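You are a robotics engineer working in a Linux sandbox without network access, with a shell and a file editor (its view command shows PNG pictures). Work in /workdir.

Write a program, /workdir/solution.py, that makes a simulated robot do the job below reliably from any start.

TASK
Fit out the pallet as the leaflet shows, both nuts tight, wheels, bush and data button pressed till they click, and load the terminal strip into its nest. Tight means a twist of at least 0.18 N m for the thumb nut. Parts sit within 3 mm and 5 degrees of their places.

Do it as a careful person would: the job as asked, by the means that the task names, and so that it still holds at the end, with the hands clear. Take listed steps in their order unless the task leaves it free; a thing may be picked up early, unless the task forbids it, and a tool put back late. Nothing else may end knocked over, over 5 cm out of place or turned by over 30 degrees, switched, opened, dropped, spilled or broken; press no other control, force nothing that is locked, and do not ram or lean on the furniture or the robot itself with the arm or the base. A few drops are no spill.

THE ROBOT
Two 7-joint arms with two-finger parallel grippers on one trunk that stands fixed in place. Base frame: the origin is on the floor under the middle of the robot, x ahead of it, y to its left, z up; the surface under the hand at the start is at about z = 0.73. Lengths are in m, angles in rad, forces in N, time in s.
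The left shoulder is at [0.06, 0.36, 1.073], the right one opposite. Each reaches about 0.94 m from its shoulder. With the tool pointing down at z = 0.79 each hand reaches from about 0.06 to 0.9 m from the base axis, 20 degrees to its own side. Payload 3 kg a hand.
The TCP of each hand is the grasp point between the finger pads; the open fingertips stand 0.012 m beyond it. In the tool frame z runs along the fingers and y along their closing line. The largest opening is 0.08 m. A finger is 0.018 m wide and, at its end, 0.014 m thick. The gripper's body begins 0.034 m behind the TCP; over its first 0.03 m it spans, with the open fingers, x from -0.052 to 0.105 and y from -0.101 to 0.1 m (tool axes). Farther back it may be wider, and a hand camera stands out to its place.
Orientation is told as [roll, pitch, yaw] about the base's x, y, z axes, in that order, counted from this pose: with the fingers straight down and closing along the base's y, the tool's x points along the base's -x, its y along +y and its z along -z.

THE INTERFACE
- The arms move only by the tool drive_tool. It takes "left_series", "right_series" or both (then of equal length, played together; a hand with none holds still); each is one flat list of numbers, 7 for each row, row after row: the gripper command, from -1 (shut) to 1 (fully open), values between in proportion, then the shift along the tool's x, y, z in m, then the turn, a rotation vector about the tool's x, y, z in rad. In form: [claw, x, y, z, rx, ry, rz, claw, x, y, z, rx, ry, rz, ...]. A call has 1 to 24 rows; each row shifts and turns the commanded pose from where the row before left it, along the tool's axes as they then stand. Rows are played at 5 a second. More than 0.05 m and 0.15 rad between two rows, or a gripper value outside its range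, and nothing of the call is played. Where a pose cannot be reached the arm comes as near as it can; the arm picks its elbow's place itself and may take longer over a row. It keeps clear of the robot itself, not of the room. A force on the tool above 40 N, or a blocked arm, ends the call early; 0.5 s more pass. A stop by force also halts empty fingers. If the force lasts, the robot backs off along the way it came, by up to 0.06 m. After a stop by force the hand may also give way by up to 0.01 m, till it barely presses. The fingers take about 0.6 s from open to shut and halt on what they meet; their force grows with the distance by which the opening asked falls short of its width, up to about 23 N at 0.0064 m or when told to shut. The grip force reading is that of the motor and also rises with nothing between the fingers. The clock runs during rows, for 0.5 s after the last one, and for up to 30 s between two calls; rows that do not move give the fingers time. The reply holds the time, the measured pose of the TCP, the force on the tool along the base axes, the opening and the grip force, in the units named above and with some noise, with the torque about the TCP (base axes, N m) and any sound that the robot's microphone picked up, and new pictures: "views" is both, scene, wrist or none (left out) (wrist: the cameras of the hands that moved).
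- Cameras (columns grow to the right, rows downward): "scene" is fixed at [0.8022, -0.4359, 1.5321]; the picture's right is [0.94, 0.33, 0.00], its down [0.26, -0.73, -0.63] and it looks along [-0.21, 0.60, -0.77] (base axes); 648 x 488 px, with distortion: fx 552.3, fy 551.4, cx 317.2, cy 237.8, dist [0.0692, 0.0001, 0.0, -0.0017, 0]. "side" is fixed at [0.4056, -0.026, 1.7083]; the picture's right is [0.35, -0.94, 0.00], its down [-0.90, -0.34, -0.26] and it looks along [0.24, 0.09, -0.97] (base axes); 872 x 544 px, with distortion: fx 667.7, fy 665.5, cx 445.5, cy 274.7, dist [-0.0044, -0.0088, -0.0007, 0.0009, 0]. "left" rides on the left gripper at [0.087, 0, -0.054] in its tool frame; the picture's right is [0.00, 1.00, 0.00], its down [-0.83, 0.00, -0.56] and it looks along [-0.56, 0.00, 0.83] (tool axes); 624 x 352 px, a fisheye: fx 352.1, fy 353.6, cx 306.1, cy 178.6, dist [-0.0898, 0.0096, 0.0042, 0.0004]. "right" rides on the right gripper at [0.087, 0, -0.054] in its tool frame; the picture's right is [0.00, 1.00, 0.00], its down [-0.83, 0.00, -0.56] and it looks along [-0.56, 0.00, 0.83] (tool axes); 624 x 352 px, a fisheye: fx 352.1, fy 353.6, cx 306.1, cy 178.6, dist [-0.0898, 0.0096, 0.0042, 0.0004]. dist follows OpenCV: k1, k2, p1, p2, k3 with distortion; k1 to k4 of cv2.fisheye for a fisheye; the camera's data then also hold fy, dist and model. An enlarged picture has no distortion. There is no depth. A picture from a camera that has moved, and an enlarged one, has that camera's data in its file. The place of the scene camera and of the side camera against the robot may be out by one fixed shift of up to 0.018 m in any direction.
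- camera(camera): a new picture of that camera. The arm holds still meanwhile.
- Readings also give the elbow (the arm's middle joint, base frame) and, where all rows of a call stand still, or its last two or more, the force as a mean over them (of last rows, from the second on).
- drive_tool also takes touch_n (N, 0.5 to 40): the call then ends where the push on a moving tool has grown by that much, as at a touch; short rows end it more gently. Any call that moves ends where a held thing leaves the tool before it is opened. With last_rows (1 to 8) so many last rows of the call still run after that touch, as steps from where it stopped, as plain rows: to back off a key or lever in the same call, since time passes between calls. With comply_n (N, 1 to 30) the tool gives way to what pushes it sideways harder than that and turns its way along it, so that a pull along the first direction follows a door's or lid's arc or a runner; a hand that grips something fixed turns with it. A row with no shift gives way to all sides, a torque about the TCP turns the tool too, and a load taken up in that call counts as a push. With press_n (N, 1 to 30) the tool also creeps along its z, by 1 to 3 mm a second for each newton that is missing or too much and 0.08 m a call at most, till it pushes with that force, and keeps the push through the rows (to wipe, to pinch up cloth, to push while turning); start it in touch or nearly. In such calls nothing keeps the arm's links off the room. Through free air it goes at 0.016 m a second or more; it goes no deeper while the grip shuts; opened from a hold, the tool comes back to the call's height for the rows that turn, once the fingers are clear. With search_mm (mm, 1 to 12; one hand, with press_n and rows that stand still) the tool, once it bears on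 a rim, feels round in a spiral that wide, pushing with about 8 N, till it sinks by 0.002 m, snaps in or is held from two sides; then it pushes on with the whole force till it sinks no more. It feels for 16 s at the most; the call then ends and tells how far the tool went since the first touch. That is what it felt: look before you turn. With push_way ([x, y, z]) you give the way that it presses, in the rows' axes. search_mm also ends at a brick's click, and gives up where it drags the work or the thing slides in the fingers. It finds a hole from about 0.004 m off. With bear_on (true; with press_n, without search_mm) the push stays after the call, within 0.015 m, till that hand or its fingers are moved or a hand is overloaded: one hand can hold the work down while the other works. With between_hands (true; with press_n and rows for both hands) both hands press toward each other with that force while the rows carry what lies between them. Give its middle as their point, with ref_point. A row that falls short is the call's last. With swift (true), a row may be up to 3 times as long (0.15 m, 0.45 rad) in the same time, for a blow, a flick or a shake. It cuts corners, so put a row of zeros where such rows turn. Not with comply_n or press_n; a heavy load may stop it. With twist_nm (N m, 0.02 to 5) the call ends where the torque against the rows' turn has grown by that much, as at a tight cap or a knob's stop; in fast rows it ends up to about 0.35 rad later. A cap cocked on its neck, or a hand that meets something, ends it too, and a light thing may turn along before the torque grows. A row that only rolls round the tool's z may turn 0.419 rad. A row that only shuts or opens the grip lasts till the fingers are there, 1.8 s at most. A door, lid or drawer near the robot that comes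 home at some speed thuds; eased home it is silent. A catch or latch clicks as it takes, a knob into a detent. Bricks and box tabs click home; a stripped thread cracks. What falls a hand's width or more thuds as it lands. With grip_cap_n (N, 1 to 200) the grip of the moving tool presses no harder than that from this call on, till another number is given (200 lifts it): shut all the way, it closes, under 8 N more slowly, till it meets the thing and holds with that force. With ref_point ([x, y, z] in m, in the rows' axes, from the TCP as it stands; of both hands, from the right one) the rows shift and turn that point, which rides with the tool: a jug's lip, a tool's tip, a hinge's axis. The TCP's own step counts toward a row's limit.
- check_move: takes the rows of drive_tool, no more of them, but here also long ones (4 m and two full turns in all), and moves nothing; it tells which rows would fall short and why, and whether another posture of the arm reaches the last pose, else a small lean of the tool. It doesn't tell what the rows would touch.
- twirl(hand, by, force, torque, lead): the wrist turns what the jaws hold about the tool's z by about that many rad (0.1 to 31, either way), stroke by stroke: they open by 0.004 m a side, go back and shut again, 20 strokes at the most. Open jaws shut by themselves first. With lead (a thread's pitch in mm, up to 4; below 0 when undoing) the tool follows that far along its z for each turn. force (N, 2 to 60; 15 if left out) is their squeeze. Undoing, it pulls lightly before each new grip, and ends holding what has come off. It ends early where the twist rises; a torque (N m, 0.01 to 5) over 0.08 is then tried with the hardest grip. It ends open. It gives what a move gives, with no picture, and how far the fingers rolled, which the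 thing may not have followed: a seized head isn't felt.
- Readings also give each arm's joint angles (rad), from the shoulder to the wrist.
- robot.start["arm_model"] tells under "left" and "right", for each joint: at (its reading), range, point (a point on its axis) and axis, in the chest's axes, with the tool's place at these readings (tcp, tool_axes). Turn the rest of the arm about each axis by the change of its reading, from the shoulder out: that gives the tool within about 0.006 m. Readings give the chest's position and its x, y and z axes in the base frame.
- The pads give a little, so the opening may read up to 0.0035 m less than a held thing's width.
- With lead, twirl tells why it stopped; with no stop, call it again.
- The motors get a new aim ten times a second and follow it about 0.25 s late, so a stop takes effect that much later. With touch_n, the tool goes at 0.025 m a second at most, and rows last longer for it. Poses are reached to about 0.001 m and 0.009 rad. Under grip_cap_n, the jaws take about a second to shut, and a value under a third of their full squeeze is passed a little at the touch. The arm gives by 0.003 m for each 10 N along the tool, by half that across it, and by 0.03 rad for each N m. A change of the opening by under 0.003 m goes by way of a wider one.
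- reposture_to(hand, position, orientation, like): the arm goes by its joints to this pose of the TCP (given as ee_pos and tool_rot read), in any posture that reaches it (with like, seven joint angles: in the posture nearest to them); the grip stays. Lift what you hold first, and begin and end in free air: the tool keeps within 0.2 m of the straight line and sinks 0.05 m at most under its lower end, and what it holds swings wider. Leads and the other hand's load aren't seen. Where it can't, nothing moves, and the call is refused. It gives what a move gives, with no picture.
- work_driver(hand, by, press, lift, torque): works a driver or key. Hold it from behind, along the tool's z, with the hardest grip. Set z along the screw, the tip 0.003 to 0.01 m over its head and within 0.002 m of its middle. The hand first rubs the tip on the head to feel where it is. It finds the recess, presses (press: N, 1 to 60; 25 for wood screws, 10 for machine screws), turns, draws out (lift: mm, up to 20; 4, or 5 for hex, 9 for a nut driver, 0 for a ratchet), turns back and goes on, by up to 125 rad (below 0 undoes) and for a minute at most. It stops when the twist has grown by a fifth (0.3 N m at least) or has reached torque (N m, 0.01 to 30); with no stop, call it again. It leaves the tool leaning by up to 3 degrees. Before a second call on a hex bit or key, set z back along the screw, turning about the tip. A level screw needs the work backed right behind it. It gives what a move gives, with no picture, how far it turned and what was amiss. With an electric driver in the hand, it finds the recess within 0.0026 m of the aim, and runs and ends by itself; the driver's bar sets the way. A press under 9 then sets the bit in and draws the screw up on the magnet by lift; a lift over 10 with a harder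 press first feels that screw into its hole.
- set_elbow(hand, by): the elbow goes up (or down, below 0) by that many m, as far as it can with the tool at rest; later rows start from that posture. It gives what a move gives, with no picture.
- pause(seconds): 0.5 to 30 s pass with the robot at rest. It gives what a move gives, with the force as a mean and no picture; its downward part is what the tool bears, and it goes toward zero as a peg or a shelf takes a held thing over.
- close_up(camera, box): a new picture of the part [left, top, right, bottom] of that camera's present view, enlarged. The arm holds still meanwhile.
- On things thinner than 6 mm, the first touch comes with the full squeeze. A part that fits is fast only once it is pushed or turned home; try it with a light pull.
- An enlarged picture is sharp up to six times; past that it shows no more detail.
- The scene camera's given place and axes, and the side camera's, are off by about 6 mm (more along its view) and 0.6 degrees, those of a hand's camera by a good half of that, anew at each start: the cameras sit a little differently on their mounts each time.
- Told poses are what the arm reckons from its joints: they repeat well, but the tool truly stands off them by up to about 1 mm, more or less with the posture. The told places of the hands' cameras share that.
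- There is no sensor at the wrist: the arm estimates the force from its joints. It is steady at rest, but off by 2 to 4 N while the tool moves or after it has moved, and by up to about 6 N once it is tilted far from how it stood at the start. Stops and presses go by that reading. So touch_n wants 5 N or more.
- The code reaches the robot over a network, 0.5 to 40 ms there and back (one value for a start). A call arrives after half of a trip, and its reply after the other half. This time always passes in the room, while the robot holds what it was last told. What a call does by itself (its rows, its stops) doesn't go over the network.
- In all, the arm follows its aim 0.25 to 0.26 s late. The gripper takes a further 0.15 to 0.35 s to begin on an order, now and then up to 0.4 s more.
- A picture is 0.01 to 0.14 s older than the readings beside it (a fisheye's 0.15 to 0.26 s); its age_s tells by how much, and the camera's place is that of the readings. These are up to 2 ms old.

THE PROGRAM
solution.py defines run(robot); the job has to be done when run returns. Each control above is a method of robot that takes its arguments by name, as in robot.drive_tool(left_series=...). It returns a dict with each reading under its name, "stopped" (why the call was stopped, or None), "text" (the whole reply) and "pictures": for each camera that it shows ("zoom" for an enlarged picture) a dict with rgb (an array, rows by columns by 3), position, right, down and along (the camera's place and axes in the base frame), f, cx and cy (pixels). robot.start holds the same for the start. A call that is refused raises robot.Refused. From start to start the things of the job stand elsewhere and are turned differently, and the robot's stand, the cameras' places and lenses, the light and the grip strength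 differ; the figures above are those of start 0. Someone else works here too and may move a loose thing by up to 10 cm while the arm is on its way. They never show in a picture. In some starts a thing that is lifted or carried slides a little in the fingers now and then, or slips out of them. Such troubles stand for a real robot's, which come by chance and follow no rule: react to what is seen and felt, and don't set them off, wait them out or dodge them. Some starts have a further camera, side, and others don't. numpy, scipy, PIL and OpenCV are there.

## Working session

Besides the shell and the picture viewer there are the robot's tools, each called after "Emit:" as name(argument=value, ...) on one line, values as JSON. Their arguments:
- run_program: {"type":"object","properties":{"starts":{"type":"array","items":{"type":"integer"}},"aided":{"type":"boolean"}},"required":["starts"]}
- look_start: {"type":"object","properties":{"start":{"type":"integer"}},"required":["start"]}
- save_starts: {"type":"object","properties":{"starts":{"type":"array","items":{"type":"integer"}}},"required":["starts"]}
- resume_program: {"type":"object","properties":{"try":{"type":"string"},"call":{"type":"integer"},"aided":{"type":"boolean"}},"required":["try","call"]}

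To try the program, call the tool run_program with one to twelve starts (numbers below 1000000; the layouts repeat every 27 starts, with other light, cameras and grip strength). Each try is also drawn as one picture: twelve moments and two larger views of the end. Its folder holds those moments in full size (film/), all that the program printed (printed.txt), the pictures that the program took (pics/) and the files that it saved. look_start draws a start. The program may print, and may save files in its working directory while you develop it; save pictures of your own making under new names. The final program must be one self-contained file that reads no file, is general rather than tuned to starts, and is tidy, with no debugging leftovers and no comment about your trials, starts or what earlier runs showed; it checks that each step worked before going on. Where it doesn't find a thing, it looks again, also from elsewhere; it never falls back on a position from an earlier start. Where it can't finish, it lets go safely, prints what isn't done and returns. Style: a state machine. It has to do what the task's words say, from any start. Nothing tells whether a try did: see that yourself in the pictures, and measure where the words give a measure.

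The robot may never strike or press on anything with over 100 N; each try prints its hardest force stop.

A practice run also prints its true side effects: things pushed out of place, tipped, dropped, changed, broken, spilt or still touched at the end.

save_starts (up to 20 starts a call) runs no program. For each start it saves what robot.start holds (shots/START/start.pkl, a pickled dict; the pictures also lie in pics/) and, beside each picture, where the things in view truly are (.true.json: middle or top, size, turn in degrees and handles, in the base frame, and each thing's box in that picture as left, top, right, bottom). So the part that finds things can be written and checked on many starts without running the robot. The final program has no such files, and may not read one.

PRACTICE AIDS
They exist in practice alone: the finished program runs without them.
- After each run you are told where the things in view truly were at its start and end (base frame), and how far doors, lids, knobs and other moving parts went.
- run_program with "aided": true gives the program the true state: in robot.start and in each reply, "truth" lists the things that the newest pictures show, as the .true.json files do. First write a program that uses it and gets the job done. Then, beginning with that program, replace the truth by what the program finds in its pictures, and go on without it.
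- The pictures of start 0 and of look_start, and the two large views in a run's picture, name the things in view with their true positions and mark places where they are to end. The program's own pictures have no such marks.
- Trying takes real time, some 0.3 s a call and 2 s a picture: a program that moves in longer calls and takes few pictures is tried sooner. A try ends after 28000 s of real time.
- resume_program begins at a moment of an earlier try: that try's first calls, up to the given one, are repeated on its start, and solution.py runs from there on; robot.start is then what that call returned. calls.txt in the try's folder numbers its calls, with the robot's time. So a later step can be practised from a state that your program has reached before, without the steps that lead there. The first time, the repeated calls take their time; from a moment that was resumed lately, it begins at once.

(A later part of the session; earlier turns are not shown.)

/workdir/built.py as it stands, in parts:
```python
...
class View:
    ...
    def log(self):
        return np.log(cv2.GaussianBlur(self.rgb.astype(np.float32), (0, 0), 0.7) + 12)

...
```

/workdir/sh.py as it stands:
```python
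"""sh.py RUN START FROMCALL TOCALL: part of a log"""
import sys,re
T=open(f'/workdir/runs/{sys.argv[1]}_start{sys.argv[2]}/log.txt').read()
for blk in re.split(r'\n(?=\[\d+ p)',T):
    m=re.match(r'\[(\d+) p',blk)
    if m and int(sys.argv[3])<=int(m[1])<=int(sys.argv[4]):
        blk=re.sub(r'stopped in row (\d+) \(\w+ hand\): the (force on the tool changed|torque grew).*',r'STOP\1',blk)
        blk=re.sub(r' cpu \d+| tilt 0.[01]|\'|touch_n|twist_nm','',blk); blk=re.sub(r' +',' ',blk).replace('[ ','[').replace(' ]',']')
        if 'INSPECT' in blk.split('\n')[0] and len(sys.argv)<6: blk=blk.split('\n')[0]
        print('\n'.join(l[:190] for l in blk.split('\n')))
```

Emit:
run_program(starts=[405,406,407,408,409,410,411,412,413,414,415,416])

```text
start 405: the program ran to its end; ended at 621 s after 391 calls; force stops 0; side effects: none; picture: runs/037_start405/film.png
truly, at the start (base frame, m): steel dowel middle [0.63, 0.145, 0.758], turned -90.0 degrees; steel dowel middle [0.695, 0.145, 0.758], turned -90.0 degrees; nest block middle [0.78, 0.215, 0.748], turned -90.0 degrees; sensor flag middle [0.7, -0.13, 0.757], turned -90.0 degrees; terminal strip middle [0.77, -0.144, 0.748], turned -17.0 degrees; corner wheel middle [0.867, 0.344, 0.736], turned 55.0 degrees; corner wheel middle [0.694, 0.405, 0.736], turned -44.0 degrees; corner wheel middle [0.607, 0.403, 0.736], turned 102.0 degrees; corner wheel middle [0.562, 0.181, 0.742], turned 148.0 degrees; thumb nut middle [0.659, -0.153, 0.747], turned 78.0 degrees; thumb nut middle [0.554, -0.008, 0.738], turned 100.0 degrees; index bush middle [0.622, -0.051, 0.75], turned 171.0 degrees; data button middle [0.604, -0.204, 0.75], turned 3.0 degrees; blue hose plug middle [0.682, -0.424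, 0.747], turned -112.0 degrees; red hose plug middle [0.727, -0.424, 0.747], turned -112.0 degrees; pallet kit board middle [0.7, 0.01, 0.741], turned -90.0 degrees
truly, at the end (base frame, m): steel dowel middle [0.759, -0.019, 0.766], turned -92.0 degrees; steel dowel middle [0.759, 0.041, 0.766], turned -103.0 degrees; nest block middle [0.741, 0.012, 0.766], turned -90.0 degrees; sensor flag middle [0.691, 0.035, 0.765], turned -90.0 degrees; terminal strip middle [0.734, 0.011, 0.776], turned 90.0 degrees; corner wheel middle [0.794, 0.079, 0.766], turned 55.0 degrees; corner wheel middle [0.686, -0.058, 0.766], turned -44.0 degrees; corner wheel middle [0.686, 0.08, 0.766], turned 102.0 degrees; corner wheel middle [0.794, -0.059, 0.766], turned -43.0 degrees; thumb nut middle [0.74, -0.051, 0.781], turned 50.0 degrees; thumb nut middle [0.74, 0.073, 0.781], turned 74.0 degrees; index bush middle [0.691, -0.015, 0.76], turned 171.0 degrees; data button middle [0.789, 0.01, 0.759], turned 18.0 degrees; blue hose plug middle [0.682, -0.424, 0.747], turned -112.0 degrees; red hose plug middle [0.727, -0.424, 0.747], turned -112.0 degrees
The pallet is fitted out.
t 621 calls 391 mishaps 0 cpu 60 MB 273 elbow y 0.40

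start 406: the program ran to its end; ended at 563 s after 365 calls; force stops 0; side effects: none; picture: runs/037_start406/film.png
truly, at the start (base frame, m): steel dowel middle [0.63, 0.195, 0.758], turned -90.0 degrees; steel dowel middle [0.695, 0.195, 0.758], turned -90.0 degrees; nest block middle [0.782, 0.377, 0.747], turned -74.0 degrees; sensor flag middle [0.7, -0.08, 0.757], turned -90.0 degrees; terminal strip middle [0.602, 0.154, 0.748], turned -1.0 degrees; corner wheel middle [0.688, 0.41, 0.736], turned 121.0 degrees; corner wheel middle [0.594, 0.289, 0.746], turned -4.0 degrees; corner wheel middle [0.588, 0.423, 0.736], turned -40.0 degrees; corner wheel middle [0.598, -0.021, 0.746], turned -105.0 degrees; thumb nut middle [0.698, -0.172, 0.747], turned -88.0 degrees; thumb nut middle [0.611, 0.095, 0.747], turned -120.0 degrees; index bush middle [0.611, 0.05, 0.75], turned -148.0 degrees; data button middle [0.734, -0.074, 0.75], turned 54.0 degrees; blue hose plug middle [0.682, -0.374, 0.747], turned -112.0 degrees; red hose plug middle [0.727, -0.374, 0.747], turned -112.0 degrees; pallet kit board middle [0.7, 0.06, 0.741], turned -90.0 degrees
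truly, at the end (base frame, m): steel dowel middle [0.758, 0.089, 0.766], turned -85.0 degrees; steel dowel middle [0.758, 0.029, 0.766], turned -88.0 degrees; nest block middle [0.74, 0.059, 0.766], turned -91.0 degrees; sensor flag middle [0.69, 0.084, 0.765], turned -90.0 degrees; terminal strip middle [0.733, 0.06, 0.776], turned -91.0 degrees; corner wheel middle [0.793, -0.01, 0.766], turned 120.0 degrees; corner wheel middle [0.685, -0.009, 0.766], turned -4.0 degrees; corner wheel middle [0.686, 0.129, 0.766], turned -41.0 degrees; corner wheel middle [0.794, 0.128, 0.766], turned -105.0 degrees; thumb nut middle [0.739, -0.002, 0.781], turned -118.0 degrees; thumb nut middle [0.74, 0.122, 0.781], turned -149.0 degrees; index bush middle [0.69, 0.034, 0.76], turned -149.0 degrees; data button middle [0.788, 0.059, 0.759], turned 83.0 degrees; blue hose plug middle [0.682, -0.374, 0.747], turned -112.0 degrees; red hose plug middle [0.727, -0.374, 0.747], turned -112.0 degrees
The pallet is fitted out.
t 563 calls 365 mishaps 0 cpu 45 MB 215 elbow y 0.41

start 407: the program ran to its end; ended at 665 s after 423 calls; force stops 0; side effects: none; picture: runs/037_start407/film.png
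truly, at the start (base frame, m): steel dowel middle [0.63, 0.245, 0.758], turned -90.0 degrees; steel dowel middle [0.695, 0.245, 0.758], turned -90.0 degrees; nest block middle [0.78, 0.315, 0.748], turned -90.0 degrees; sensor flag middle [0.7, -0.03, 0.757], turned -90.0 degrees; terminal strip middle [0.79, -0.159, 0.748], turned 130.0 degrees; corner wheel middle [0.602, 0.176, 0.746], turned -2.0 degrees; corner wheel middle [0.632, 0.04, 0.746], turned 122.0 degrees; corner wheel middle [0.858, 0.358, 0.736], turned 80.0 degrees; corner wheel middle [0.716, 0.381, 0.746], turned 60.0 degrees; thumb nut middle [0.616, 0.113, 0.747], turned 8.0 degrees; thumb nut middle [0.624, -0.157, 0.747], turned 41.0 degrees; index bush middle [0.703, -0.255, 0.739], turned -7.0 degrees; data button middle [0.575, 0.067, 0.75], turned 98.0 degrees; blue hose plug middle [0.682, -0.324, 0.747], turned -112.0 degrees; red hose plug middle [0.727, -0.324, 0.747], turned -112.0 degrees; pallet kit board middle [0.7, 0.11, 0.741], turned -90.0 degrees
truly, at the end (base frame, m): steel dowel middle [0.757, 0.08, 0.766], turned -168.0 degrees; steel dowel middle [0.757, 0.14, 0.766], turned -92.0 degrees; nest block middle [0.739, 0.11, 0.766], turned -91.0 degrees; sensor flag middle [0.689, 0.134, 0.765], turned -90.0 degrees; terminal strip middle [0.731, 0.11, 0.776], turned -91.0 degrees; corner wheel middle [0.793, 0.179, 0.766], turned 15.0 degrees; corner wheel middle [0.684, 0.042, 0.766], turned 136.0 degrees; corner wheel middle [0.792, 0.041, 0.766], turned 79.0 degrees; corner wheel middle [0.685, 0.18, 0.766], turned 59.0 degrees; thumb nut middle [0.738, 0.048, 0.781], turned -24.0 degrees; thumb nut middle [0.739, 0.172, 0.781], turned 13.0 degrees; index bush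 middle [0.689, 0.085, 0.76], turned -16.0 degrees; data button middle [0.787, 0.11, 0.759], turned 142.0 degrees; blue hose plug middle [0.682, -0.324, 0.747], turned -112.0 degrees; red hose plug middle [0.727, -0.324, 0.747], turned -112.0 degrees
APPROACH: the wheel is not where it was
The pallet is fitted out.
t 665 calls 423 mishaps 1 cpu 64 MB 236 elbow y 0.41

start 408: the program ran to its end; ended at 653 s after 428 calls; force stops 0; side effects: none; picture: runs/037_start408/film.png
truly, at the start (base frame, m): steel dowel middle [0.68, 0.195, 0.758], turned -90.0 degrees; steel dowel middle [0.745, 0.195, 0.758], turned -90.0 degrees; nest block middle [0.812, 0.244, 0.748], turned 100.0 degrees; sensor flag middle [0.75, -0.08, 0.757], turned -90.0 degrees; terminal strip middle [0.826, -0.183, 0.748], turned -111.0 degrees; corner wheel middle [0.701, 0.407, 0.736], turned -126.0 degrees; corner wheel middle [0.807, 0.431, 0.736], turned -109.0 degrees; corner wheel middle [0.6, 0.193, 0.736], turned 31.0 degrees; corner wheel middle [0.596, 0.331, 0.736], turned -162.0 degrees; thumb nut middle [0.638, 0.101, 0.747], turned 84.0 degrees; thumb nut middle [0.874, -0.292, 0.738], turned -113.0 degrees; index bush middle [0.668, -0.003, 0.75], turned -107.0 degrees; data button middle [0.749, -0.268, 0.74], turned 115.0 degrees; blue hose plug middle [0.732, -0.374, 0.747], turned -112.0 degrees; red hose plug middle [0.777, -0.374, 0.747], turned -112.0 degrees; pallet plate middle [0.79, 0.06, 0.763], turned -90.0 degrees
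truly, at the end (base frame, m): steel dowel middle [0.767, 0.029, 0.766], turned -88.0 degrees; steel dowel middle [0.768, 0.09, 0.766], turned -95.0 degrees; nest block middle [0.749, 0.06, 0.766], turned -91.0 degrees; sensor flag middle [0.699, 0.084, 0.765], turned -90.0 degrees; terminal strip middle [0.742, 0.059, 0.776], turned -91.0 degrees; corner wheel middle [0.804, 0.128, 0.766], turned -95.0 degrees; corner wheel middle [0.802, -0.01, 0.766], turned -124.0 degrees; corner wheel middle [0.694, -0.009, 0.766], turned 30.0 degrees; corner wheel middle [0.696, 0.129, 0.766], turned -165.0 degrees; thumb nut middle [0.749, 0.122, 0.781], turned 56.0 degrees; thumb nut middle [0.748, -0.002, 0.781], turned -139.0 degrees; index bush middle [0.699, 0.034, 0.76], turned -108.0 degrees; data button middle [0.798, 0.059, 0.759], turned -155.0 degrees; blue hose plug middle [0.732, -0.374, 0.747], turned -112.0 degrees
The pallet is fitted out.
t 652 calls 428 mishaps 0 cpu 48 MB 238 elbow y 0.44

start 409: the program ran to its end; ended at 730 s after 467 calls; force stops 0; side effects: none; picture: runs/037_start409/film.png
truly, at the start (base frame, m): steel dowel middle [0.73, 0.195, 0.758], turned -90.0 degrees; steel dowel middle [0.795, 0.195, 0.758], turned -90.0 degrees; nest block middle [0.82, 0.296, 0.748], turned 98.0 degrees; sensor flag middle [0.8, -0.08, 0.757], turned -90.0 degrees; terminal strip middle [0.866, -0.148, 0.748], turned 144.0 degrees; corner wheel middle [0.679, 0.333, 0.746], turned 98.0 degrees; corner wheel middle [0.674, 0.379, 0.742], turned 146.0 degrees; corner wheel middle [0.694, 0.101, 0.746], turned 179.0 degrees; corner wheel middle [0.653, 0.149, 0.736], turned 178.0 degrees; thumb nut middle [0.85, -0.232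, 0.747], turned -142.0 degrees; thumb nut middle [0.703, -0.205, 0.747], turned -142.0 degrees; index bush middle [0.656, -0.062, 0.74], turned 80.0 degrees; data button middle [0.755, -0.277, 0.74], turned 116.0 degrees; blue hose plug middle [0.782, -0.374, 0.747], turned -112.0 degrees; red hose plug middle [0.827, -0.374, 0.747], turned -112.0 degrees; pallet kit board middle [0.8, 0.06, 0.741], turned -90.0 degrees
truly, at the end (base frame, m): steel dowel middle [0.768, 0.03, 0.766], turned -87.0 degrees; steel dowel middle [0.769, 0.09, 0.766], turned -95.0 degrees; nest block middle [0.75, 0.06, 0.766], turned -90.0 degrees; sensor flag middle [0.7, 0.083, 0.765], turned -90.0 degrees; terminal strip middle [0.743, 0.06, 0.776], turned -90.0 degrees; corner wheel middle [0.696, 0.129, 0.766], turned 24.0 degrees; corner wheel middle [0.804, 0.128, 0.766], turned 79.0 degrees; corner wheel middle [0.803, -0.01, 0.766], turned 148.0 degrees; corner wheel middle [0.695, -0.009, 0.766], turned 178.0 degrees; thumb nut middle [0.75, 0.121, 0.781], turned -145.0 degrees; thumb nut middle [0.75, -0.003, 0.781], turned -171.0 degrees; index bush middle [0.701, 0.034, 0.76], turned 80.0 degrees; data button middle [0.799, 0.059, 0.759], turned -139.0 degrees
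GRASP: the fingers missed the thumb nut
The pallet is fitted out.
t 730 calls 467 mishaps 1 cpu 66 MB 231 elbow y 0.41

start 410: the program ran to its end; ended at 792 s after 508 calls; force stops 0; side effects: none; picture: runs/037_start410/film.png
truly, at the start (base frame, m): steel dowel middle [0.68, 0.195, 0.758], turned -90.0 degrees; steel dowel middle [0.745, 0.195, 0.758], turned -90.0 degrees; nest block middle [0.812, 0.377, 0.747], turned 137.0 degrees; sensor flag middle [0.75, -0.08, 0.757], turned -90.0 degrees; terminal strip middle [0.821, -0.296, 0.738], turned 10.0 degrees; corner wheel middle [0.667, 0.275, 0.746], turned -115.0 degrees; corner wheel middle [0.638, 0.087, 0.746], turned -75.0 degrees; corner wheel middle [0.688, 0.142, 0.746], turned -35.0 degrees; corner wheel middle [0.714, 0.235, 0.746], turned 6.0 degrees; thumb nut middle [0.622, -0.215, 0.747], turned 179.0 degrees; thumb nut middle [0.593, -0.02, 0.738], turned -174.0 degrees; index bush middle [0.816, -0.231, 0.75], turned 64.0 degrees; data button middle [0.708, -0.199, 0.75], turned 19.0 degrees; pallet kit board middle [0.75, 0.06, 0.741], turned -90.0 degrees; pallet plate middle [0.79, 0.06, 0.763], turned -90.0 degrees; blue hose plug middle [0.732, -0.374, 0.747], turned -112.0 degrees
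truly, at the end (base frame, m): steel dowel middle [0.768, 0.03, 0.766], turned -88.0 degrees; steel dowel middle [0.769, 0.09, 0.766], turned -90.0 degrees; nest block middle [0.75, 0.06, 0.766], turned -91.0 degrees; sensor flag middle [0.7, 0.085, 0.765], turned -90.0 degrees; terminal strip middle [0.744, 0.061, 0.776], turned 89.0 degrees; corner wheel middle [0.696, 0.13, 0.766], turned -116.0 degrees; corner wheel middle [0.695, -0.008, 0.766], turned -76.0 degrees; corner wheel middle [0.803, -0.009, 0.766], turned -66.0 degrees; corner wheel middle [0.804, 0.129, 0.766], turned 5.0 degrees; thumb nut middle [0.749, -0.002, 0.781], turned 145.0 degrees; thumb nut middle [0.75, 0.122, 0.781], turned 153.0 degrees; index bush middle [0.7, 0.035, 0.76], turned 54.0 degrees; data button middle [0.798, 0.06, 0.759], turned 55.0 degrees; blue hose plug middle [0.732, -0.374, 0.747], turned -112.0 degrees
APPROACH: the wheel is not where it was
CHECK: the bush does not show in its seat
The pallet is fitted out.
t 792 calls 508 mishaps 2 cpu 84 MB 230 elbow y 0.40

start 411: the program ran to its end; ended at 616 s after 402 calls; force stops 0; side effects: none; picture: runs/037_start411/film.png
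truly, at the start (base frame, m): steel dowel middle [0.63, 0.295, 0.758], turned -90.0 degrees; steel dowel middle [0.695, 0.295, 0.758], turned -90.0 degrees; nest block middle [0.78, 0.365, 0.748], turned -90.0 degrees; sensor flag middle [0.7, 0.02, 0.757], turned -90.0 degrees; terminal strip middle [0.803, -0.11, 0.748], turned 24.0 degrees; corner wheel middle [0.6, 0.363, 0.746], turned -104.0 degrees; corner wheel middle [0.674, 0.337, 0.746], turned -156.0 degrees; corner wheel middle [0.551, 0.438, 0.736], turned -89.0 degrees; corner wheel middle [0.543, 0.347, 0.736], turned 173.0 degrees; thumb nut middle [0.614, 0.189, 0.747], turned -140.0 degrees; thumb nut middle [0.619, -0.012, 0.747], turned -34.0 degrees; index bush middle [0.771, -0.049, 0.75], turned 113.0 degrees; data button middle [0.658, -0.179, 0.74], turned 106.0 degrees; blue hose plug middle [0.682, -0.274, 0.747], turned -112.0 degrees; red hose plug middle [0.727, -0.274, 0.747], turned -112.0 degrees; pallet plate middle [0.74, 0.16, 0.763], turned -90.0 degrees
truly, at the end (base frame, m): steel dowel middle [0.758, 0.129, 0.766], turned -138.0 degrees; steel dowel middle [0.759, 0.189, 0.766], turned -88.0 degrees; nest block middle [0.74, 0.158, 0.766], turned -91.0 degrees; sensor flag middle [0.69, 0.183, 0.765], turned -90.0 degrees; terminal strip middle [0.734, 0.159, 0.776], turned 89.0 degrees; corner wheel middle [0.686, 0.228, 0.766], turned -103.0 degrees; corner wheel middle [0.794, 0.09, 0.766], turned -156.0 degrees; corner wheel middle [0.686, 0.09, 0.766], turned -89.0 degrees; corner wheel middle [0.794, 0.228, 0.766], turned 174.0 degrees; thumb nut middle [0.74, 0.097, 0.781], turned -173.0 degrees; thumb nut middle [0.74, 0.221, 0.781], turned -65.0 degrees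; index bush middle [0.691, 0.133, 0.76], turned 84.0 degrees; data button middle [0.789, 0.159, 0.759], turned 151.0 degrees; blue hose plug middle [0.682, -0.274, 0.747], turned -112.0 degrees; red hose plug middle [0.727, -0.274, 0.747], turned -112.0 degrees
The pallet is fitted out.
t 616 calls 402 mishaps 0 cpu 48 MB 222 elbow y 0.42

start 412: the program ran to its end; ended at 580 s after 376 calls; force stops 0; side effects: none; picture: runs/037_start412/film.png
truly, at the start (base frame, m): steel dowel middle [0.63, 0.195, 0.758], turned -90.0 degrees; steel dowel middle [0.695, 0.195, 0.758], turned -90.0 degrees; nest block middle [0.78, 0.265, 0.748], turned -90.0 degrees; sensor flag middle [0.7, -0.08, 0.757], turned -90.0 degrees; terminal strip middle [0.617, -0.076, 0.748], turned -123.0 degrees; corner wheel middle [0.622, 0.07, 0.746], turned -43.0 degrees; corner wheel middle [0.564, 0.376, 0.742], turned -112.0 degrees; corner wheel middle [0.595, 0.19, 0.746], turned 39.0 degrees; corner wheel middle [0.689, 0.441, 0.736], turned -41.0 degrees; thumb nut middle [0.625, -0.294, 0.738], turned -150.0 degrees; thumb nut middle [0.596, 0.12, 0.747], turned 16.0 degrees; index bush middle [0.761, -0.249, 0.75], turned 13.0 degrees; data button middle [0.637, 0.021, 0.75], turned -152.0 degrees; blue hose plug middle [0.682, -0.374, 0.747], turned -112.0 degrees; red hose plug middle [0.727, -0.374, 0.747], turned -112.0 degrees; pallet kit board middle [0.7, 0.06, 0.741], turned -90.0 degrees
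truly, at the end (base frame, m): steel dowel middle [0.759, 0.09, 0.766], turned -101.0 degrees; steel dowel middle [0.759, 0.029, 0.766], turned -75.0 degrees; nest block middle [0.74, 0.059, 0.766], turned -91.0 degrees; sensor flag middle [0.69, 0.084, 0.765], turned -90.0 degrees; terminal strip middle [0.734, 0.059, 0.776], turned -91.0 degrees; corner wheel middle [0.794, 0.128, 0.766], turned -43.0 degrees; corner wheel middle [0.794, -0.01, 0.766], turned 88.0 degrees; corner wheel middle [0.686, -0.009, 0.766], turned 42.0 degrees; corner wheel middle [0.686, 0.129, 0.766], turned -44.0 degrees; thumb nut middle [0.74, -0.002, 0.781], turned -179.0 degrees; thumb nut middle [0.74, 0.122, 0.781], turned -11.0 degrees; index bush middle [0.691, 0.034, 0.76], turned 6.0 degrees; data button middle [0.789, 0.06, 0.759], turned -151.0 degrees; blue hose plug middle [0.682, -0.374, 0.747], turned -112.0 degrees; red hose plug middle [0.727, -0.374, 0.747], turned -112.0 degrees
The pallet is fitted out.
t 580 calls 376 mishaps 0 cpu 45 MB 219 elbow y 0.41

start 413: the program ran to its end; ended at 730 s after 462 calls; force stops 0; side effects: none; picture: runs/037_start413/film.png
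truly, at the start (base frame, m): steel dowel middle [0.68, 0.145, 0.758], turned -90.0 degrees; steel dowel middle [0.745, 0.145, 0.758], turned -90.0 degrees; nest block middle [0.836, 0.336, 0.746], turned -75.0 degrees; sensor flag middle [0.75, -0.13, 0.757], turned -90.0 degrees; terminal strip middle [0.699, -0.31, 0.746], turned 142.0 degrees; corner wheel middle [0.639, 0.118, 0.746], turned 10.0 degrees; corner wheel middle [0.628, 0.186, 0.746], turned 93.0 degrees; corner wheel middle [0.611, 0.246, 0.741], turned 78.0 degrees; corner wheel middle [0.851, 0.207, 0.746], turned 126.0 degrees; thumb nut middle [0.778, -0.16, 0.747], turned -90.0 degrees; thumb nut middle [0.809, -0.309, 0.742], turned -51.0 degrees; index bush middle [0.609, -0.022, 0.74], turned 160.0 degrees; data button middle [0.682, 0.003, 0.75], turned 44.0 degrees; pallet kit board middle [0.75, 0.01, 0.741], turned -90.0 degrees; pallet plate middle [0.79, 0.01, 0.763], turned -90.0 degrees; blue hose plug middle [0.732, -0.424, 0.747], turned -112.0 degrees
truly, at the end (base frame, m): steel dowel middle [0.778, -0.019, 0.766], turned -89.0 degrees; steel dowel middle [0.777, 0.041, 0.766], turned -91.0 degrees; nest block middle [0.759, 0.011, 0.766], turned -90.0 degrees; sensor flag middle [0.709, 0.035, 0.765], turned -90.0 degrees; terminal strip middle [0.752, 0.011, 0.776], turned 90.0 degrees; corner wheel middle [0.814, -0.058, 0.766], turned -3.0 degrees; corner wheel middle [0.705, 0.079, 0.766], turned 94.0 degrees; corner wheel middle [0.706, -0.059, 0.766], turned 89.0 degrees; corner wheel middle [0.813, 0.08, 0.766], turned 111.0 degrees; thumb nut middle [0.76, -0.051, 0.781], turned -119.0 degrees; thumb nut middle [0.759, 0.073, 0.781], turned -30.0 degrees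; index bush middle [0.71, -0.016, 0.76], turned 147.0 degrees; data button middle [0.808, 0.011, 0.759], turned 52.0 degrees; blue hose plug middle [0.732, -0.424, 0.747], turned -112.0 degrees
The pallet is fitted out.
t 730 calls 462 mishaps 0 cpu 60 MB 222 elbow y 0.39

start 414: the program ran to its end; ended at 644 s after 408 calls; force stops 0; side effects: none; picture: runs/037_start414/film.png
truly, at the start (base frame, m): steel dowel middle [0.68, 0.245, 0.758], turned -90.0 degrees; steel dowel middle [0.745, 0.245, 0.758], turned -90.0 degrees; nest block middle [0.885, 0.383, 0.747], turned -1.0 degrees; sensor flag middle [0.75, -0.03, 0.757], turned -90.0 degrees; terminal strip middle [0.625, 0.097, 0.748], turned -178.0 degrees; corner wheel middle [0.694, 0.427, 0.742], turned -8.0 degrees; corner wheel middle [0.623, 0.185, 0.746], turned 162.0 degrees; corner wheel middle [0.763, 0.495, 0.736], turned -142.0 degrees; corner wheel middle [0.617, 0.476, 0.736], turned -88.0 degrees; thumb nut middle [0.635, -0.178, 0.747], turned 29.0 degrees; thumb nut middle [0.828, -0.064, 0.747], turned -4.0 degrees; index bush middle [0.704, -0.235, 0.74], turned -27.0 degrees; data button middle [0.669, -0.023, 0.75], turned -107.0 degrees; blue hose plug middle [0.732, -0.324, 0.747], turned -112.0 degrees; red hose plug middle [0.777, -0.324, 0.747], turned -112.0 degrees; pallet kit board middle [0.75, 0.11, 0.741], turned -90.0 degrees
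truly, at the end (base frame, m): steel dowel middle [0.789, 0.14, 0.766], turned -91.0 degrees; steel dowel middle [0.788, 0.08, 0.766], turned -103.0 degrees; nest block middle [0.77, 0.11, 0.766], turned -91.0 degrees; sensor flag middle [0.72, 0.134, 0.765], turned -91.0 degrees; terminal strip middle [0.764, 0.111, 0.776], turned 89.0 degrees; corner wheel middle [0.823, 0.041, 0.766], turned -116.0 degrees; corner wheel middle [0.824, 0.179, 0.766], turned 161.0 degrees; corner wheel middle [0.717, 0.18, 0.766], turned -144.0 degrees; corner wheel middle [0.715, 0.042, 0.766], turned -90.0 degrees; thumb nut middle [0.77, 0.172, 0.781], turned 1.0 degrees; thumb nut middle [0.769, 0.048, 0.781], turned -32.0 degrees; index bush middle [0.721, 0.085, 0.76], turned -29.0 degrees; data button middle [0.819, 0.11, 0.759], turned -78.0 degrees; blue hose plug middle [0.732, -0.324, 0.747], turned -112.0 degrees
The pallet is fitted out.
t 644 calls 408 mishaps 0 cpu 46 MB 217 elbow y 0.44

start 415: the program ran to its end; ended at 626 s after 416 calls; force stops 0; side effects: none; picture: runs/037_start415/film.png
truly, at the start (base frame, m): steel dowel middle [0.63, 0.145, 0.758], turned -90.0 degrees; steel dowel middle [0.695, 0.145, 0.758], turned -90.0 degrees; nest block middle [0.8, 0.285, 0.748], turned 175.0 degrees; sensor flag middle [0.7, -0.13, 0.757], turned -90.0 degrees; terminal strip middle [0.674, -0.333, 0.738], turned -175.0 degrees; corner wheel middle [0.653, 0.232, 0.746], turned -173.0 degrees; corner wheel middle [0.641, 0.182, 0.746], turned -117.0 degrees; corner wheel middle [0.58, 0.239, 0.746], turned 115.0 degrees; corner wheel middle [0.6, 0.055, 0.746], turned 118.0 degrees; thumb nut middle [0.586, -0.256, 0.747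], turned -127.0 degrees; thumb nut middle [0.797, -0.156, 0.747], turned -91.0 degrees; index bush middle [0.59, -0.026, 0.75], turned -77.0 degrees; data button middle [0.772, -0.322, 0.74], turned 180.0 degrees; blue hose plug middle [0.682, -0.424, 0.747], turned -112.0 degrees; red hose plug middle [0.727, -0.424, 0.747], turned -112.0 degrees; pallet kit board middle [0.7, 0.01, 0.741], turned -90.0 degrees
truly, at the end (base frame, m): steel dowel middle [0.758, -0.02, 0.766], turned -101.0 degrees; steel dowel middle [0.758, 0.04, 0.766], turned -103.0 degrees; nest block middle [0.739, 0.011, 0.766], turned -90.0 degrees; sensor flag middle [0.69, 0.034, 0.765], turned -90.0 degrees; terminal strip middle [0.733, 0.011, 0.776], turned -90.0 degrees; corner wheel middle [0.685, -0.058, 0.766], turned -172.0 degrees; corner wheel middle [0.794, 0.079, 0.766], turned -118.0 degrees; corner wheel middle [0.686, 0.08, 0.766], turned 118.0 degrees; corner wheel middle [0.793, -0.059, 0.766], turned 118.0 degrees; thumb nut middle [0.739, -0.052, 0.781], turned -155.0 degrees; thumb nut middle [0.74, 0.072, 0.781], turned -120.0 degrees; index bush middle [0.69, -0.016, 0.76], turned -92.0 degrees; data button middle [0.789, 0.01, 0.759], turned 120.0 degrees; blue hose plug middle [0.682, -0.424, 0.747], turned -112.0 degrees; red hose plug middle [0.727, -0.424, 0.747], turned -112.0 degrees
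The pallet is fitted out.
t 626 calls 416 mishaps 0 cpu 51 MB 225 elbow y 0.38

start 416: the program ran to its end; ended at 699 s after 446 calls; force stops 0; side effects: none; picture: runs/037_start416/film.png
truly, at the start (base frame, m): steel dowel middle [0.63, 0.145, 0.758], turned -90.0 degrees; steel dowel middle [0.695, 0.145, 0.758], turned -90.0 degrees; nest block middle [0.78, 0.215, 0.748], turned -90.0 degrees; sensor flag middle [0.7, -0.13, 0.757], turned -90.0 degrees; terminal strip middle [0.626, -0.214, 0.748], turned -99.0 degrees; corner wheel middle [0.689, 0.229, 0.746], turned 129.0 degrees; corner wheel middle [0.806, 0.377, 0.736], turned -161.0 degrees; corner wheel middle [0.695, 0.28, 0.746], turned -90.0 degrees; corner wheel middle [0.695, 0.364, 0.736], turned 18.0 degrees; thumb nut middle [0.635, -0.337, 0.738], turned 144.0 degrees; thumb nut middle [0.559, -0.053, 0.739], turned -23.0 degrees; index bush middle [0.614, 0.064, 0.75], turned -64.0 degrees; data button middle [0.761, -0.195, 0.75], turned 54.0 degrees; blue hose plug middle [0.682, -0.424, 0.747], turned -112.0 degrees; red hose plug middle [0.727, -0.424, 0.747], turned -112.0 degrees; pallet plate middle [0.74, 0.01, 0.763], turned -90.0 degrees
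truly, at the end (base frame, m): steel dowel middle [0.758, -0.02, 0.766], turned -88.0 degrees; steel dowel middle [0.758, 0.04, 0.766], turned -87.0 degrees; nest block middle [0.74, 0.011, 0.766], turned -90.0 degrees; sensor flag middle [0.69, 0.035, 0.765], turned -90.0 degrees; terminal strip middle [0.733, 0.011, 0.776], turned -90.0 degrees; corner wheel middle [0.794, 0.079, 0.766], turned 129.0 degrees; corner wheel middle [0.685, -0.059, 0.766], turned -162.0 degrees; corner wheel middle [0.793, -0.059, 0.766], turned -123.0 degrees; corner wheel middle [0.686, 0.079, 0.766], turned 30.0 degrees; thumb nut middle [0.739, -0.052, 0.781], turned 133.0 degrees; thumb nut middle [0.74, 0.072, 0.781], turned -62.0 degrees; index bush middle [0.69, -0.016, 0.76], turned -74.0 degrees; data button middle [0.789, 0.01, 0.759], turned 39.0 degrees; blue hose plug middle [0.682, -0.424, 0.747], turned -112.0 degrees; red hose plug middle [0.727, -0.424, 0.747], turned -112.0 degrees
CARRY: the left arm was stopped in row 8 (left hand): the held thing left the tool; the commanded pose is now the measured one
APPROACH: the wheel is not where it was
The pallet is fitted out.
t 699 calls 446 mishaps 2 cpu 89 MB 249 elbow y 0.41
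```

```bash
cd /workdir; python lg.py 037 | cut -c1-420; for d in runs/037_start*; do echo -n "$(grep -c 'heard: snap' $d/log.txt) "; done
```

```text
start405 gf ['22.1'] SURV dowR:6 dowL:6 nesL:6 nutR:6 Tt nutL:6 Tt wheL:6 wheL:6 wheL:6 wheR:6 butL:6 busL:6 flaR:6 strR:6 INSP
start406 gf ['37.9'] SURV dowL:6 dowL:6 nesL:6 nutL:6 Tt nutR:6 Tt wheL:6S wheL:6 wheL:6 wheL:6S butL:6S busL:6 flaL:6 strL:6 INSP
start407 gf ['44.1'] SURV dowL:6 dowL:6 nesL:6 nutL:6 Tt nutL:6S Tt wheL:6 wheL <<242 APPROACH: the wheel is not where it was>> RECO INSP SURV wheR:6 wheL:6S wheL:6 butL:6 busR* busR(50/40):6 flaL flaL:6 strR:6 INSP
start408 gf ['42.7'] SURV busR* PULL dowL:6 dowL:6 nesL:6 nutL:6 Tt nutR:6 Tt wheL:6 wheL:6S wheL:6S wheL:6S butR(30/30):6 busR:6 flaR flaR:6 strR:6 INSP
start409 gf ['25.9'] SURV wheR* PULL dowL:6 dowL:6 nesL:6 nutR <<148 GRASP: the fingers missed the thumb nut>> RECO INSP SURV nutR nutR:6 Tt nutR nutR(30/30):6 Tt wheL:6S wheL:6S wheL:6S wheL wheL:6S butR(30/30) butR(30/30):6 busL:6 flaR flaR:6 strR(35/35) strR(35/35):6 INSP
start410 gf ['35.9'] SURV wheL* wheL* PULL dowL:6 dowL:6S nesL* nesL(30/30):6 nutL:6 Tt nutR nutR:6 Tt wheL:6 wheL wheL:6 wheL:6 wheL <<340 APPROACH: the wheel is not where it was>> RECO INSP SURV wheR wheR:6S butR(30/30):6S busR busR:12S <<436 CHECK: the bush does not show in its seat>> RECO INSP SURV flaR:6 strR:6S INSP
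start411 gf ['43.5'] SURV dowL:6S dowL:6 nesL:6 nutL:6 Tt nutL nutL:6 Tt wheL:6 wheL:6 wheL:6S wheL:6 butL butL:6 busR:6 flaL flaL:6 strR* strL:6 INSP
start412 gf ['23.4'] SURV dowL:6 dowL:6 nesL:6 nutL:6 Tt nutR:6 Tt wheL:6 wheL:6S wheL:6S wheL:6 butL:6 busR busR:6 flaR:6 strR strR:6 INSP
start413 gf ['31.9'] SURV butR* PULL dowL:6 dowL:6 nesL:6 nutR:6 Tt nutR(21/40) nutR(24/30):6 Tt wheL:6S wheR(30/0) wheR(31/0):6 wheR:6S wheL:6S butL:6S:6S busL:6S flaR flaR:6 strR:6 INSP
start414 gf ['42.1'] SURV PULL dowL:6 dowL:6 nesL:6 nutL:6 Tt nutR nutR:6 Tt wheL:6 wheL:6 wheL:6S wheL:6S butL:6S busR:6 flaL flaL:6 strL:6 INSP
start415 gf ['43.1'] SURV dowL:6 dowL:6 nesL:6 nutR nutR:6 Tt nutR nutR:6 Tt wheL:6S wheL:6S wheL:6S wheR:6S butR:6 busR busR:6 flaR flaR:6 strR* strR:6 INSP
start416 gf ['41.8'] SURV dowL:6 dowL:6S nesL <<93 CARRY: the left arm was stopped in row 8 (left hand): the held thing left the tool; the commanded>> RECO INSP SURV nesL:6 nutR:6 Tt nutL nutL:6 Tt wheL:6S wheL:6 wheL <<312 APPROACH: the wheel is not where it was>> RECO INSP SURV wheL:6S wheR:6S butR:6S busR:6S flaR:6 strR:6 INSP
6 6 6 6 6 6 6 6 6 6 6 6 
```

```bash
cd /workdir && python sh.py 037 410 415 470 x | grep -v "ELBOW" | cut -c1-170 | head -60; python sh.py 037 409 140 150 | cut -c1-170
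```

```text
[419 p94] 662s CHOOSE
 bush [817.5 -230.8 754.9] yaw 0.0 right -> (-49.1, -26) cost 3.3 w 18.0 play 5 lean 20/20
[419 p94] 662s APPROACH
 p95 look_again: 0.95 [-0.5 -0. 0.1] [0.2 -1.5 -0.]
[421 p95] 664s GRASP
 [423] r {: 9} [814.6 -231.4 765.6] F[-1.4 1.7 -0.3] Tz -0.04 op 27.7 
[425 p95] 670s CARRY
 p96 measure_held: [-0.8 -0.2 -0.3] [0.2 1.9 -0.1] op 16.9 gf 35.9
 p97 measure_pallet: [751.3 63. 756.9] yaw -1.1 0.47
 target [701.7 37.9 763.6] yaw -106.4 tool z goal 773.7
[429 p97] 673s INSERT
 [431] r {: 6} [699.5 39.5 783.5] F[0.3 0.5 -1.] Tz -0.06 op 16.9 STOP4
 [432] r {press_n: 9, search_mm: 3} [695.9 36.2 775.4] F[0.6 2.5 0.1] Tz -0.13 op 16.7 the right tool went since the first touch: [-0.0036, -0.0036, -0.008] | stopped in 
 [433] r {: 12} [697.9 35.4 773.9] F[-0.5 -0.3 9.4] Tz -0.06 op 16.7 heard: snap
[436 p97] 690s CHECK
 p98 measure_pallet: [750.6 62.9 756.9] yaw -0.8 0.66
 p98 measure_seated: bush 0.14 [-0.1 -0.8 0.3] [0.7 0.1 0.]
 MISHAP the bush does not show in its seat
[437 p98] 690s RECOVER
[437 p98] 690s INSPECT
 p99 measure_pallet: [749.5 61.5 757.] yaw -1.1 0.79
 p99 measure_seated: bush 0.78 [0.2 -0. -0.2] [0.3 -0.8 0.]
[447 p99] 704s SURVEY
 p103 identify: terminal strip 0.72 [818.5 -296.9 737.4] yaw -80.9 from [813.6 -295.4]
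 p105 identify: terminal strip 0.95 [822.6 -293.9 737.4] yaw 99.6 from [816.1 -293.8]
 terminal strip [822.6 -293.9 737.4] yaw 99.6 0.95
 flag [745.3 -79.2 757.] tilt 0.5 yaw -0.2 0.80
 board [747.5 60.3 740.] yaw -0.3 pallet [749.5 61.5 757.] yaw -1.1 leaflet [889.8 61. 730.] yaw -0.5
[461 p105] 721s CHOOSE
 flag [745.3 -79.2 757.] tilt 0.5 yaw -0.2 right -> (-50, 24) cost 5.1 w 4.0 play 5 lean 20/20
[461 p105] 721s APPROACH
 p106 look_again: 0.50 [0.7 -2.1 -0.] [1. 0.7 -1.2]
[468 p106] 731s GRASP
 [470] r {: 9} [746.3 -83.8 775.7] F[0.6 1.6 -0.2] Tz 0.21 op 14.1 
[140 p41] 205s CHOOSE
 thumb nut [701.4 -201.7 749.8] yaw 0.0 right -> (0, -62) cost 1.3 w 26.0 play 5 lean 0/0
[140 p41] 205s APPROACH
 [142] ELBOW left [19.7 30.9 136.5] -> [19.9 31.5 136.5] dq 0.030 dp [-0.2 0.4 -0.2] t 208.2 
 [143] ELBOW left [19.9 31.5 136.5] -> [20.2 32.5 136.5] dq 0.003 dp [-0.1 -0.1 0.] t 209.2 
 [144] ELBOW left [20.2 32.5 136.5] -> [20.3 33.1 136.5] dq 0.050 dp [-0.3 0.1 -0.1] t 210.1 
 p42 look_again: 0.91 [0.6 -2.1 0.2] [-0. 0. 0.]
[148 p42] 217s GRASP
 [150] r {: 9} [701.6 -203.2 758.4] F[-0.2 0.5 -0.3] Tz 0.03 op 35.9 
 MISHAP the fingers missed the thumb nut
```

```bash
cd /workdir && grep "measure_pallet" runs/037_start410/log.txt | cut -c1-80 | sed 's/measure_pallet://; s/tilt 0..//' | paste - - | head -30; python - <<'E'
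import re,glob,numpy as np
np.set_printoptions(precision=1,suppress=True,linewidth=200)
for d in sorted(glob.glob('runs/037_start*'))+sorted(glob.glob('runs/032_start*')):
    T=open(d+'/log.txt').read()
    A=np.array([[float(x) for x in m] for m in re.findall(r'measure_pallet: \[\s*([\d.-]+)\s+([\d.-]+)\s+([\d.-]+)\s*\] tilt [\d.]+ yaw ([\d.-]+) ([\d.]+)',T)])
    if not len(A): continue
    k=len(A)//3; B=A[k:]; e=B[:,:4]-np.median(B[:,:4],0)
    print(d[5:],len(A),'max dev',np.abs(e).max(0),'min score',A[:,4].min(),'n<.55',(A[:,4]<.55).sum(), 'searches',re.findall(r'first touch: \[([\d.-]+), ([\d.-]+)',T).__len__(), np.array([np.hypot(float(a),float(b))*1e3 for a,b in re.findall(r'first touch: \[([\d.-]+), ([\d.-]+)',T)]))
E
```

```text
  p31  [749.9  60.6 756.9]  yaw -1.0 0.92	  p34  [750.1  61.  757.1]  yaw -1.0 0.85
  p35  [750.3  61.2 757.2]  yaw -1.1 0.87	  p38  [750.9  61.1 757.1]  yaw -1.0 0.95
  p39  [750.9  61.  757. ]  yaw -1.0 0.94	  p45  [750.2  59.9 757. ]  yaw -0.9 0.83
  p46  [750.   60.  757.1]  yaw -0.8 0.85	  p49  [749.4  60.8 757.1]  yaw -1.0 0.89
  p50  [749.3  61.  757.2]  yaw -1.0 0.86	  p51  [749.1  60.8 757.2]  yaw -0.9 0.85
  p52  [748.8  61.4 757.2]  yaw -0.7 0.82	  p56  [749.7  60.1 758. ]  yaw -0.2 0.85
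  p57  [749.7  60.2 758.1]  yaw -0.3 0.86	  p58  [749.5  60.4 757.5]  yaw -0.2 0.76
  p59  [749.8  60.6 757.5]  yaw -0.3 0.82	  p62  [748.8  60.9 757. ]  yaw -1.0 0.79
  p63  [748.5  61.2 757.1]  yaw -1.1 0.87	  p67  [750.   61.  757.4]  yaw -1.0 0.82
  p68  [750.3  61.4 757.2]  yaw -1.1 0.90	  p71  [749.   62.1 757. ]  yaw -1.1 0.91
  p72  [748.7  62.2 757.1]  yaw -1.1 0.91	  p74  [749.4  61.2 757.1]  yaw -1.1 0.88
  p88  [752.1  61.2 757.2]  yaw -1.8 0.57	  p89  [751.8  62.7 756.8]  yaw -0.7 0.77
  p92  [751.6  62.9 757.4]  yaw -1.4 0.64	  p93  [751.7  63.  757. ]  yaw -1.4 0.78
  p97  [751.3  63.  756.9]  yaw -1.1 0.47	  p98  [750.6  62.9 756.9]  yaw -0.8 0.66
  p99  [749.5  61.5 757. ]  yaw -1.1 0.79	  p108  [749.8  61.2 757.7]  yaw -0.4 1.00
  p109  [749.4  63.3 757.2]  yaw -0.3 0.83	  p112  [749.6  61.8 758.1]  yaw -0.5 0.87
  p113  [749.8  61.1 758.2]  yaw -0.4 0.79	  p114  [749.6  61.6 757.2]  yaw -1.1 0.79
037_start405 31 max dev [0.7 0.8 0.4 0.5] min score 0.61 n<.55 0 searches 0 []
037_start406 31 max dev [1.2 0.7 0.2 0.6] min score 0.69 n<.55 0 searches 3 [0.2 0.9 0.4]
037_start407 32 max dev [1.2 0.6 0.8 0.6] min score 0.7 n<.55 0 searches 2 [1.9 0.2]
037_start408 32 max dev [1.1 0.6 0.5 0.4] min score 0.78 n<.55 0 searches 3 [0.1 0.9 1.8]
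037_start409 33 max dev [1.  0.7 1.5 0.1] min score 0.64 n<.55 0 searches 4 [0.3 0.7 1.3 0.5]
037_start410 34 max dev [2.4 1.9 1.  0.8] min score 0.47 n<.55 1 searches 5 [2.4 0.9 3.8 5.1 0.2]
037_start411 32 max dev [1.2 1.  0.2 0.6] min score 0.6 n<.55 0 searches 2 [1.8 0.8]
037_start412 31 max dev [0.6 1.1 0.2 0.2] min score 0.67 n<.55 0 searches 2 [0.9 1.3]
037_start413 33 max dev [1.4 1.2 1.3 0.6] min score 0.05 n<.55 2 searches 6 [0.8 1.6 2.2 1.6 2.8 1. ]
037_start414 33 max dev [1.5 1.6 0.8 0.4] min score 0.0 n<.55 1 searches 3 [0.9 0.8 2.7]
037_start415 31 max dev [1.5 1.2 0.2 0.7] min score 0.64 n<.55 0 searches 4 [0.1 0.7 0.7 0.6]
037_start416 33 max dev [0.3 0.7 0.2 0.3] min score 0.57 n<.55 0 searches 6 [1.  0.8 0.2 1.4 1.  0.7]
032_start200 31 max dev [1.  0.8 0.2 0.1] min score 0.7 n<.55 0 searches 8 [2.1 0.5 1.  0.1 0.3 0.7 0.8 0.7]
032_start202 32 max dev [1.2 0.9 0.3 0.5] min score 0.65 n<.55 0 searches 3 [0.1 2.8 0.1]
032_start203 33 max dev [0.6 1.1 0.1 0.2] min score 0.68 n<.55 0 searches 6 [2.4 0.8 0.5 2.  1.6 2.7]
032_start204 36 max dev [1.4 1.8 0.2 0.5] min score 0.59 n<.55 0 searches 7 [0.5 0.2 0.9 1.8 3.6 2.1 3.2]
032_start207 33 max dev [1.4 1.1 0.4 0.6] min score 0.1 n<.55 1 searches 3 [4.  0.7 1.5]
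032_start208 32 max dev [0.4 0.3 0.2 0.1] min score 0.7 n<.55 0 searches 3 [0.1 0.7 0.3]
032_start212 32 max dev [1.1 0.4 0.3 0.3] min score 0.65 n<.55 0 searches 4 [0.9 0.6 1.  2.6]
```

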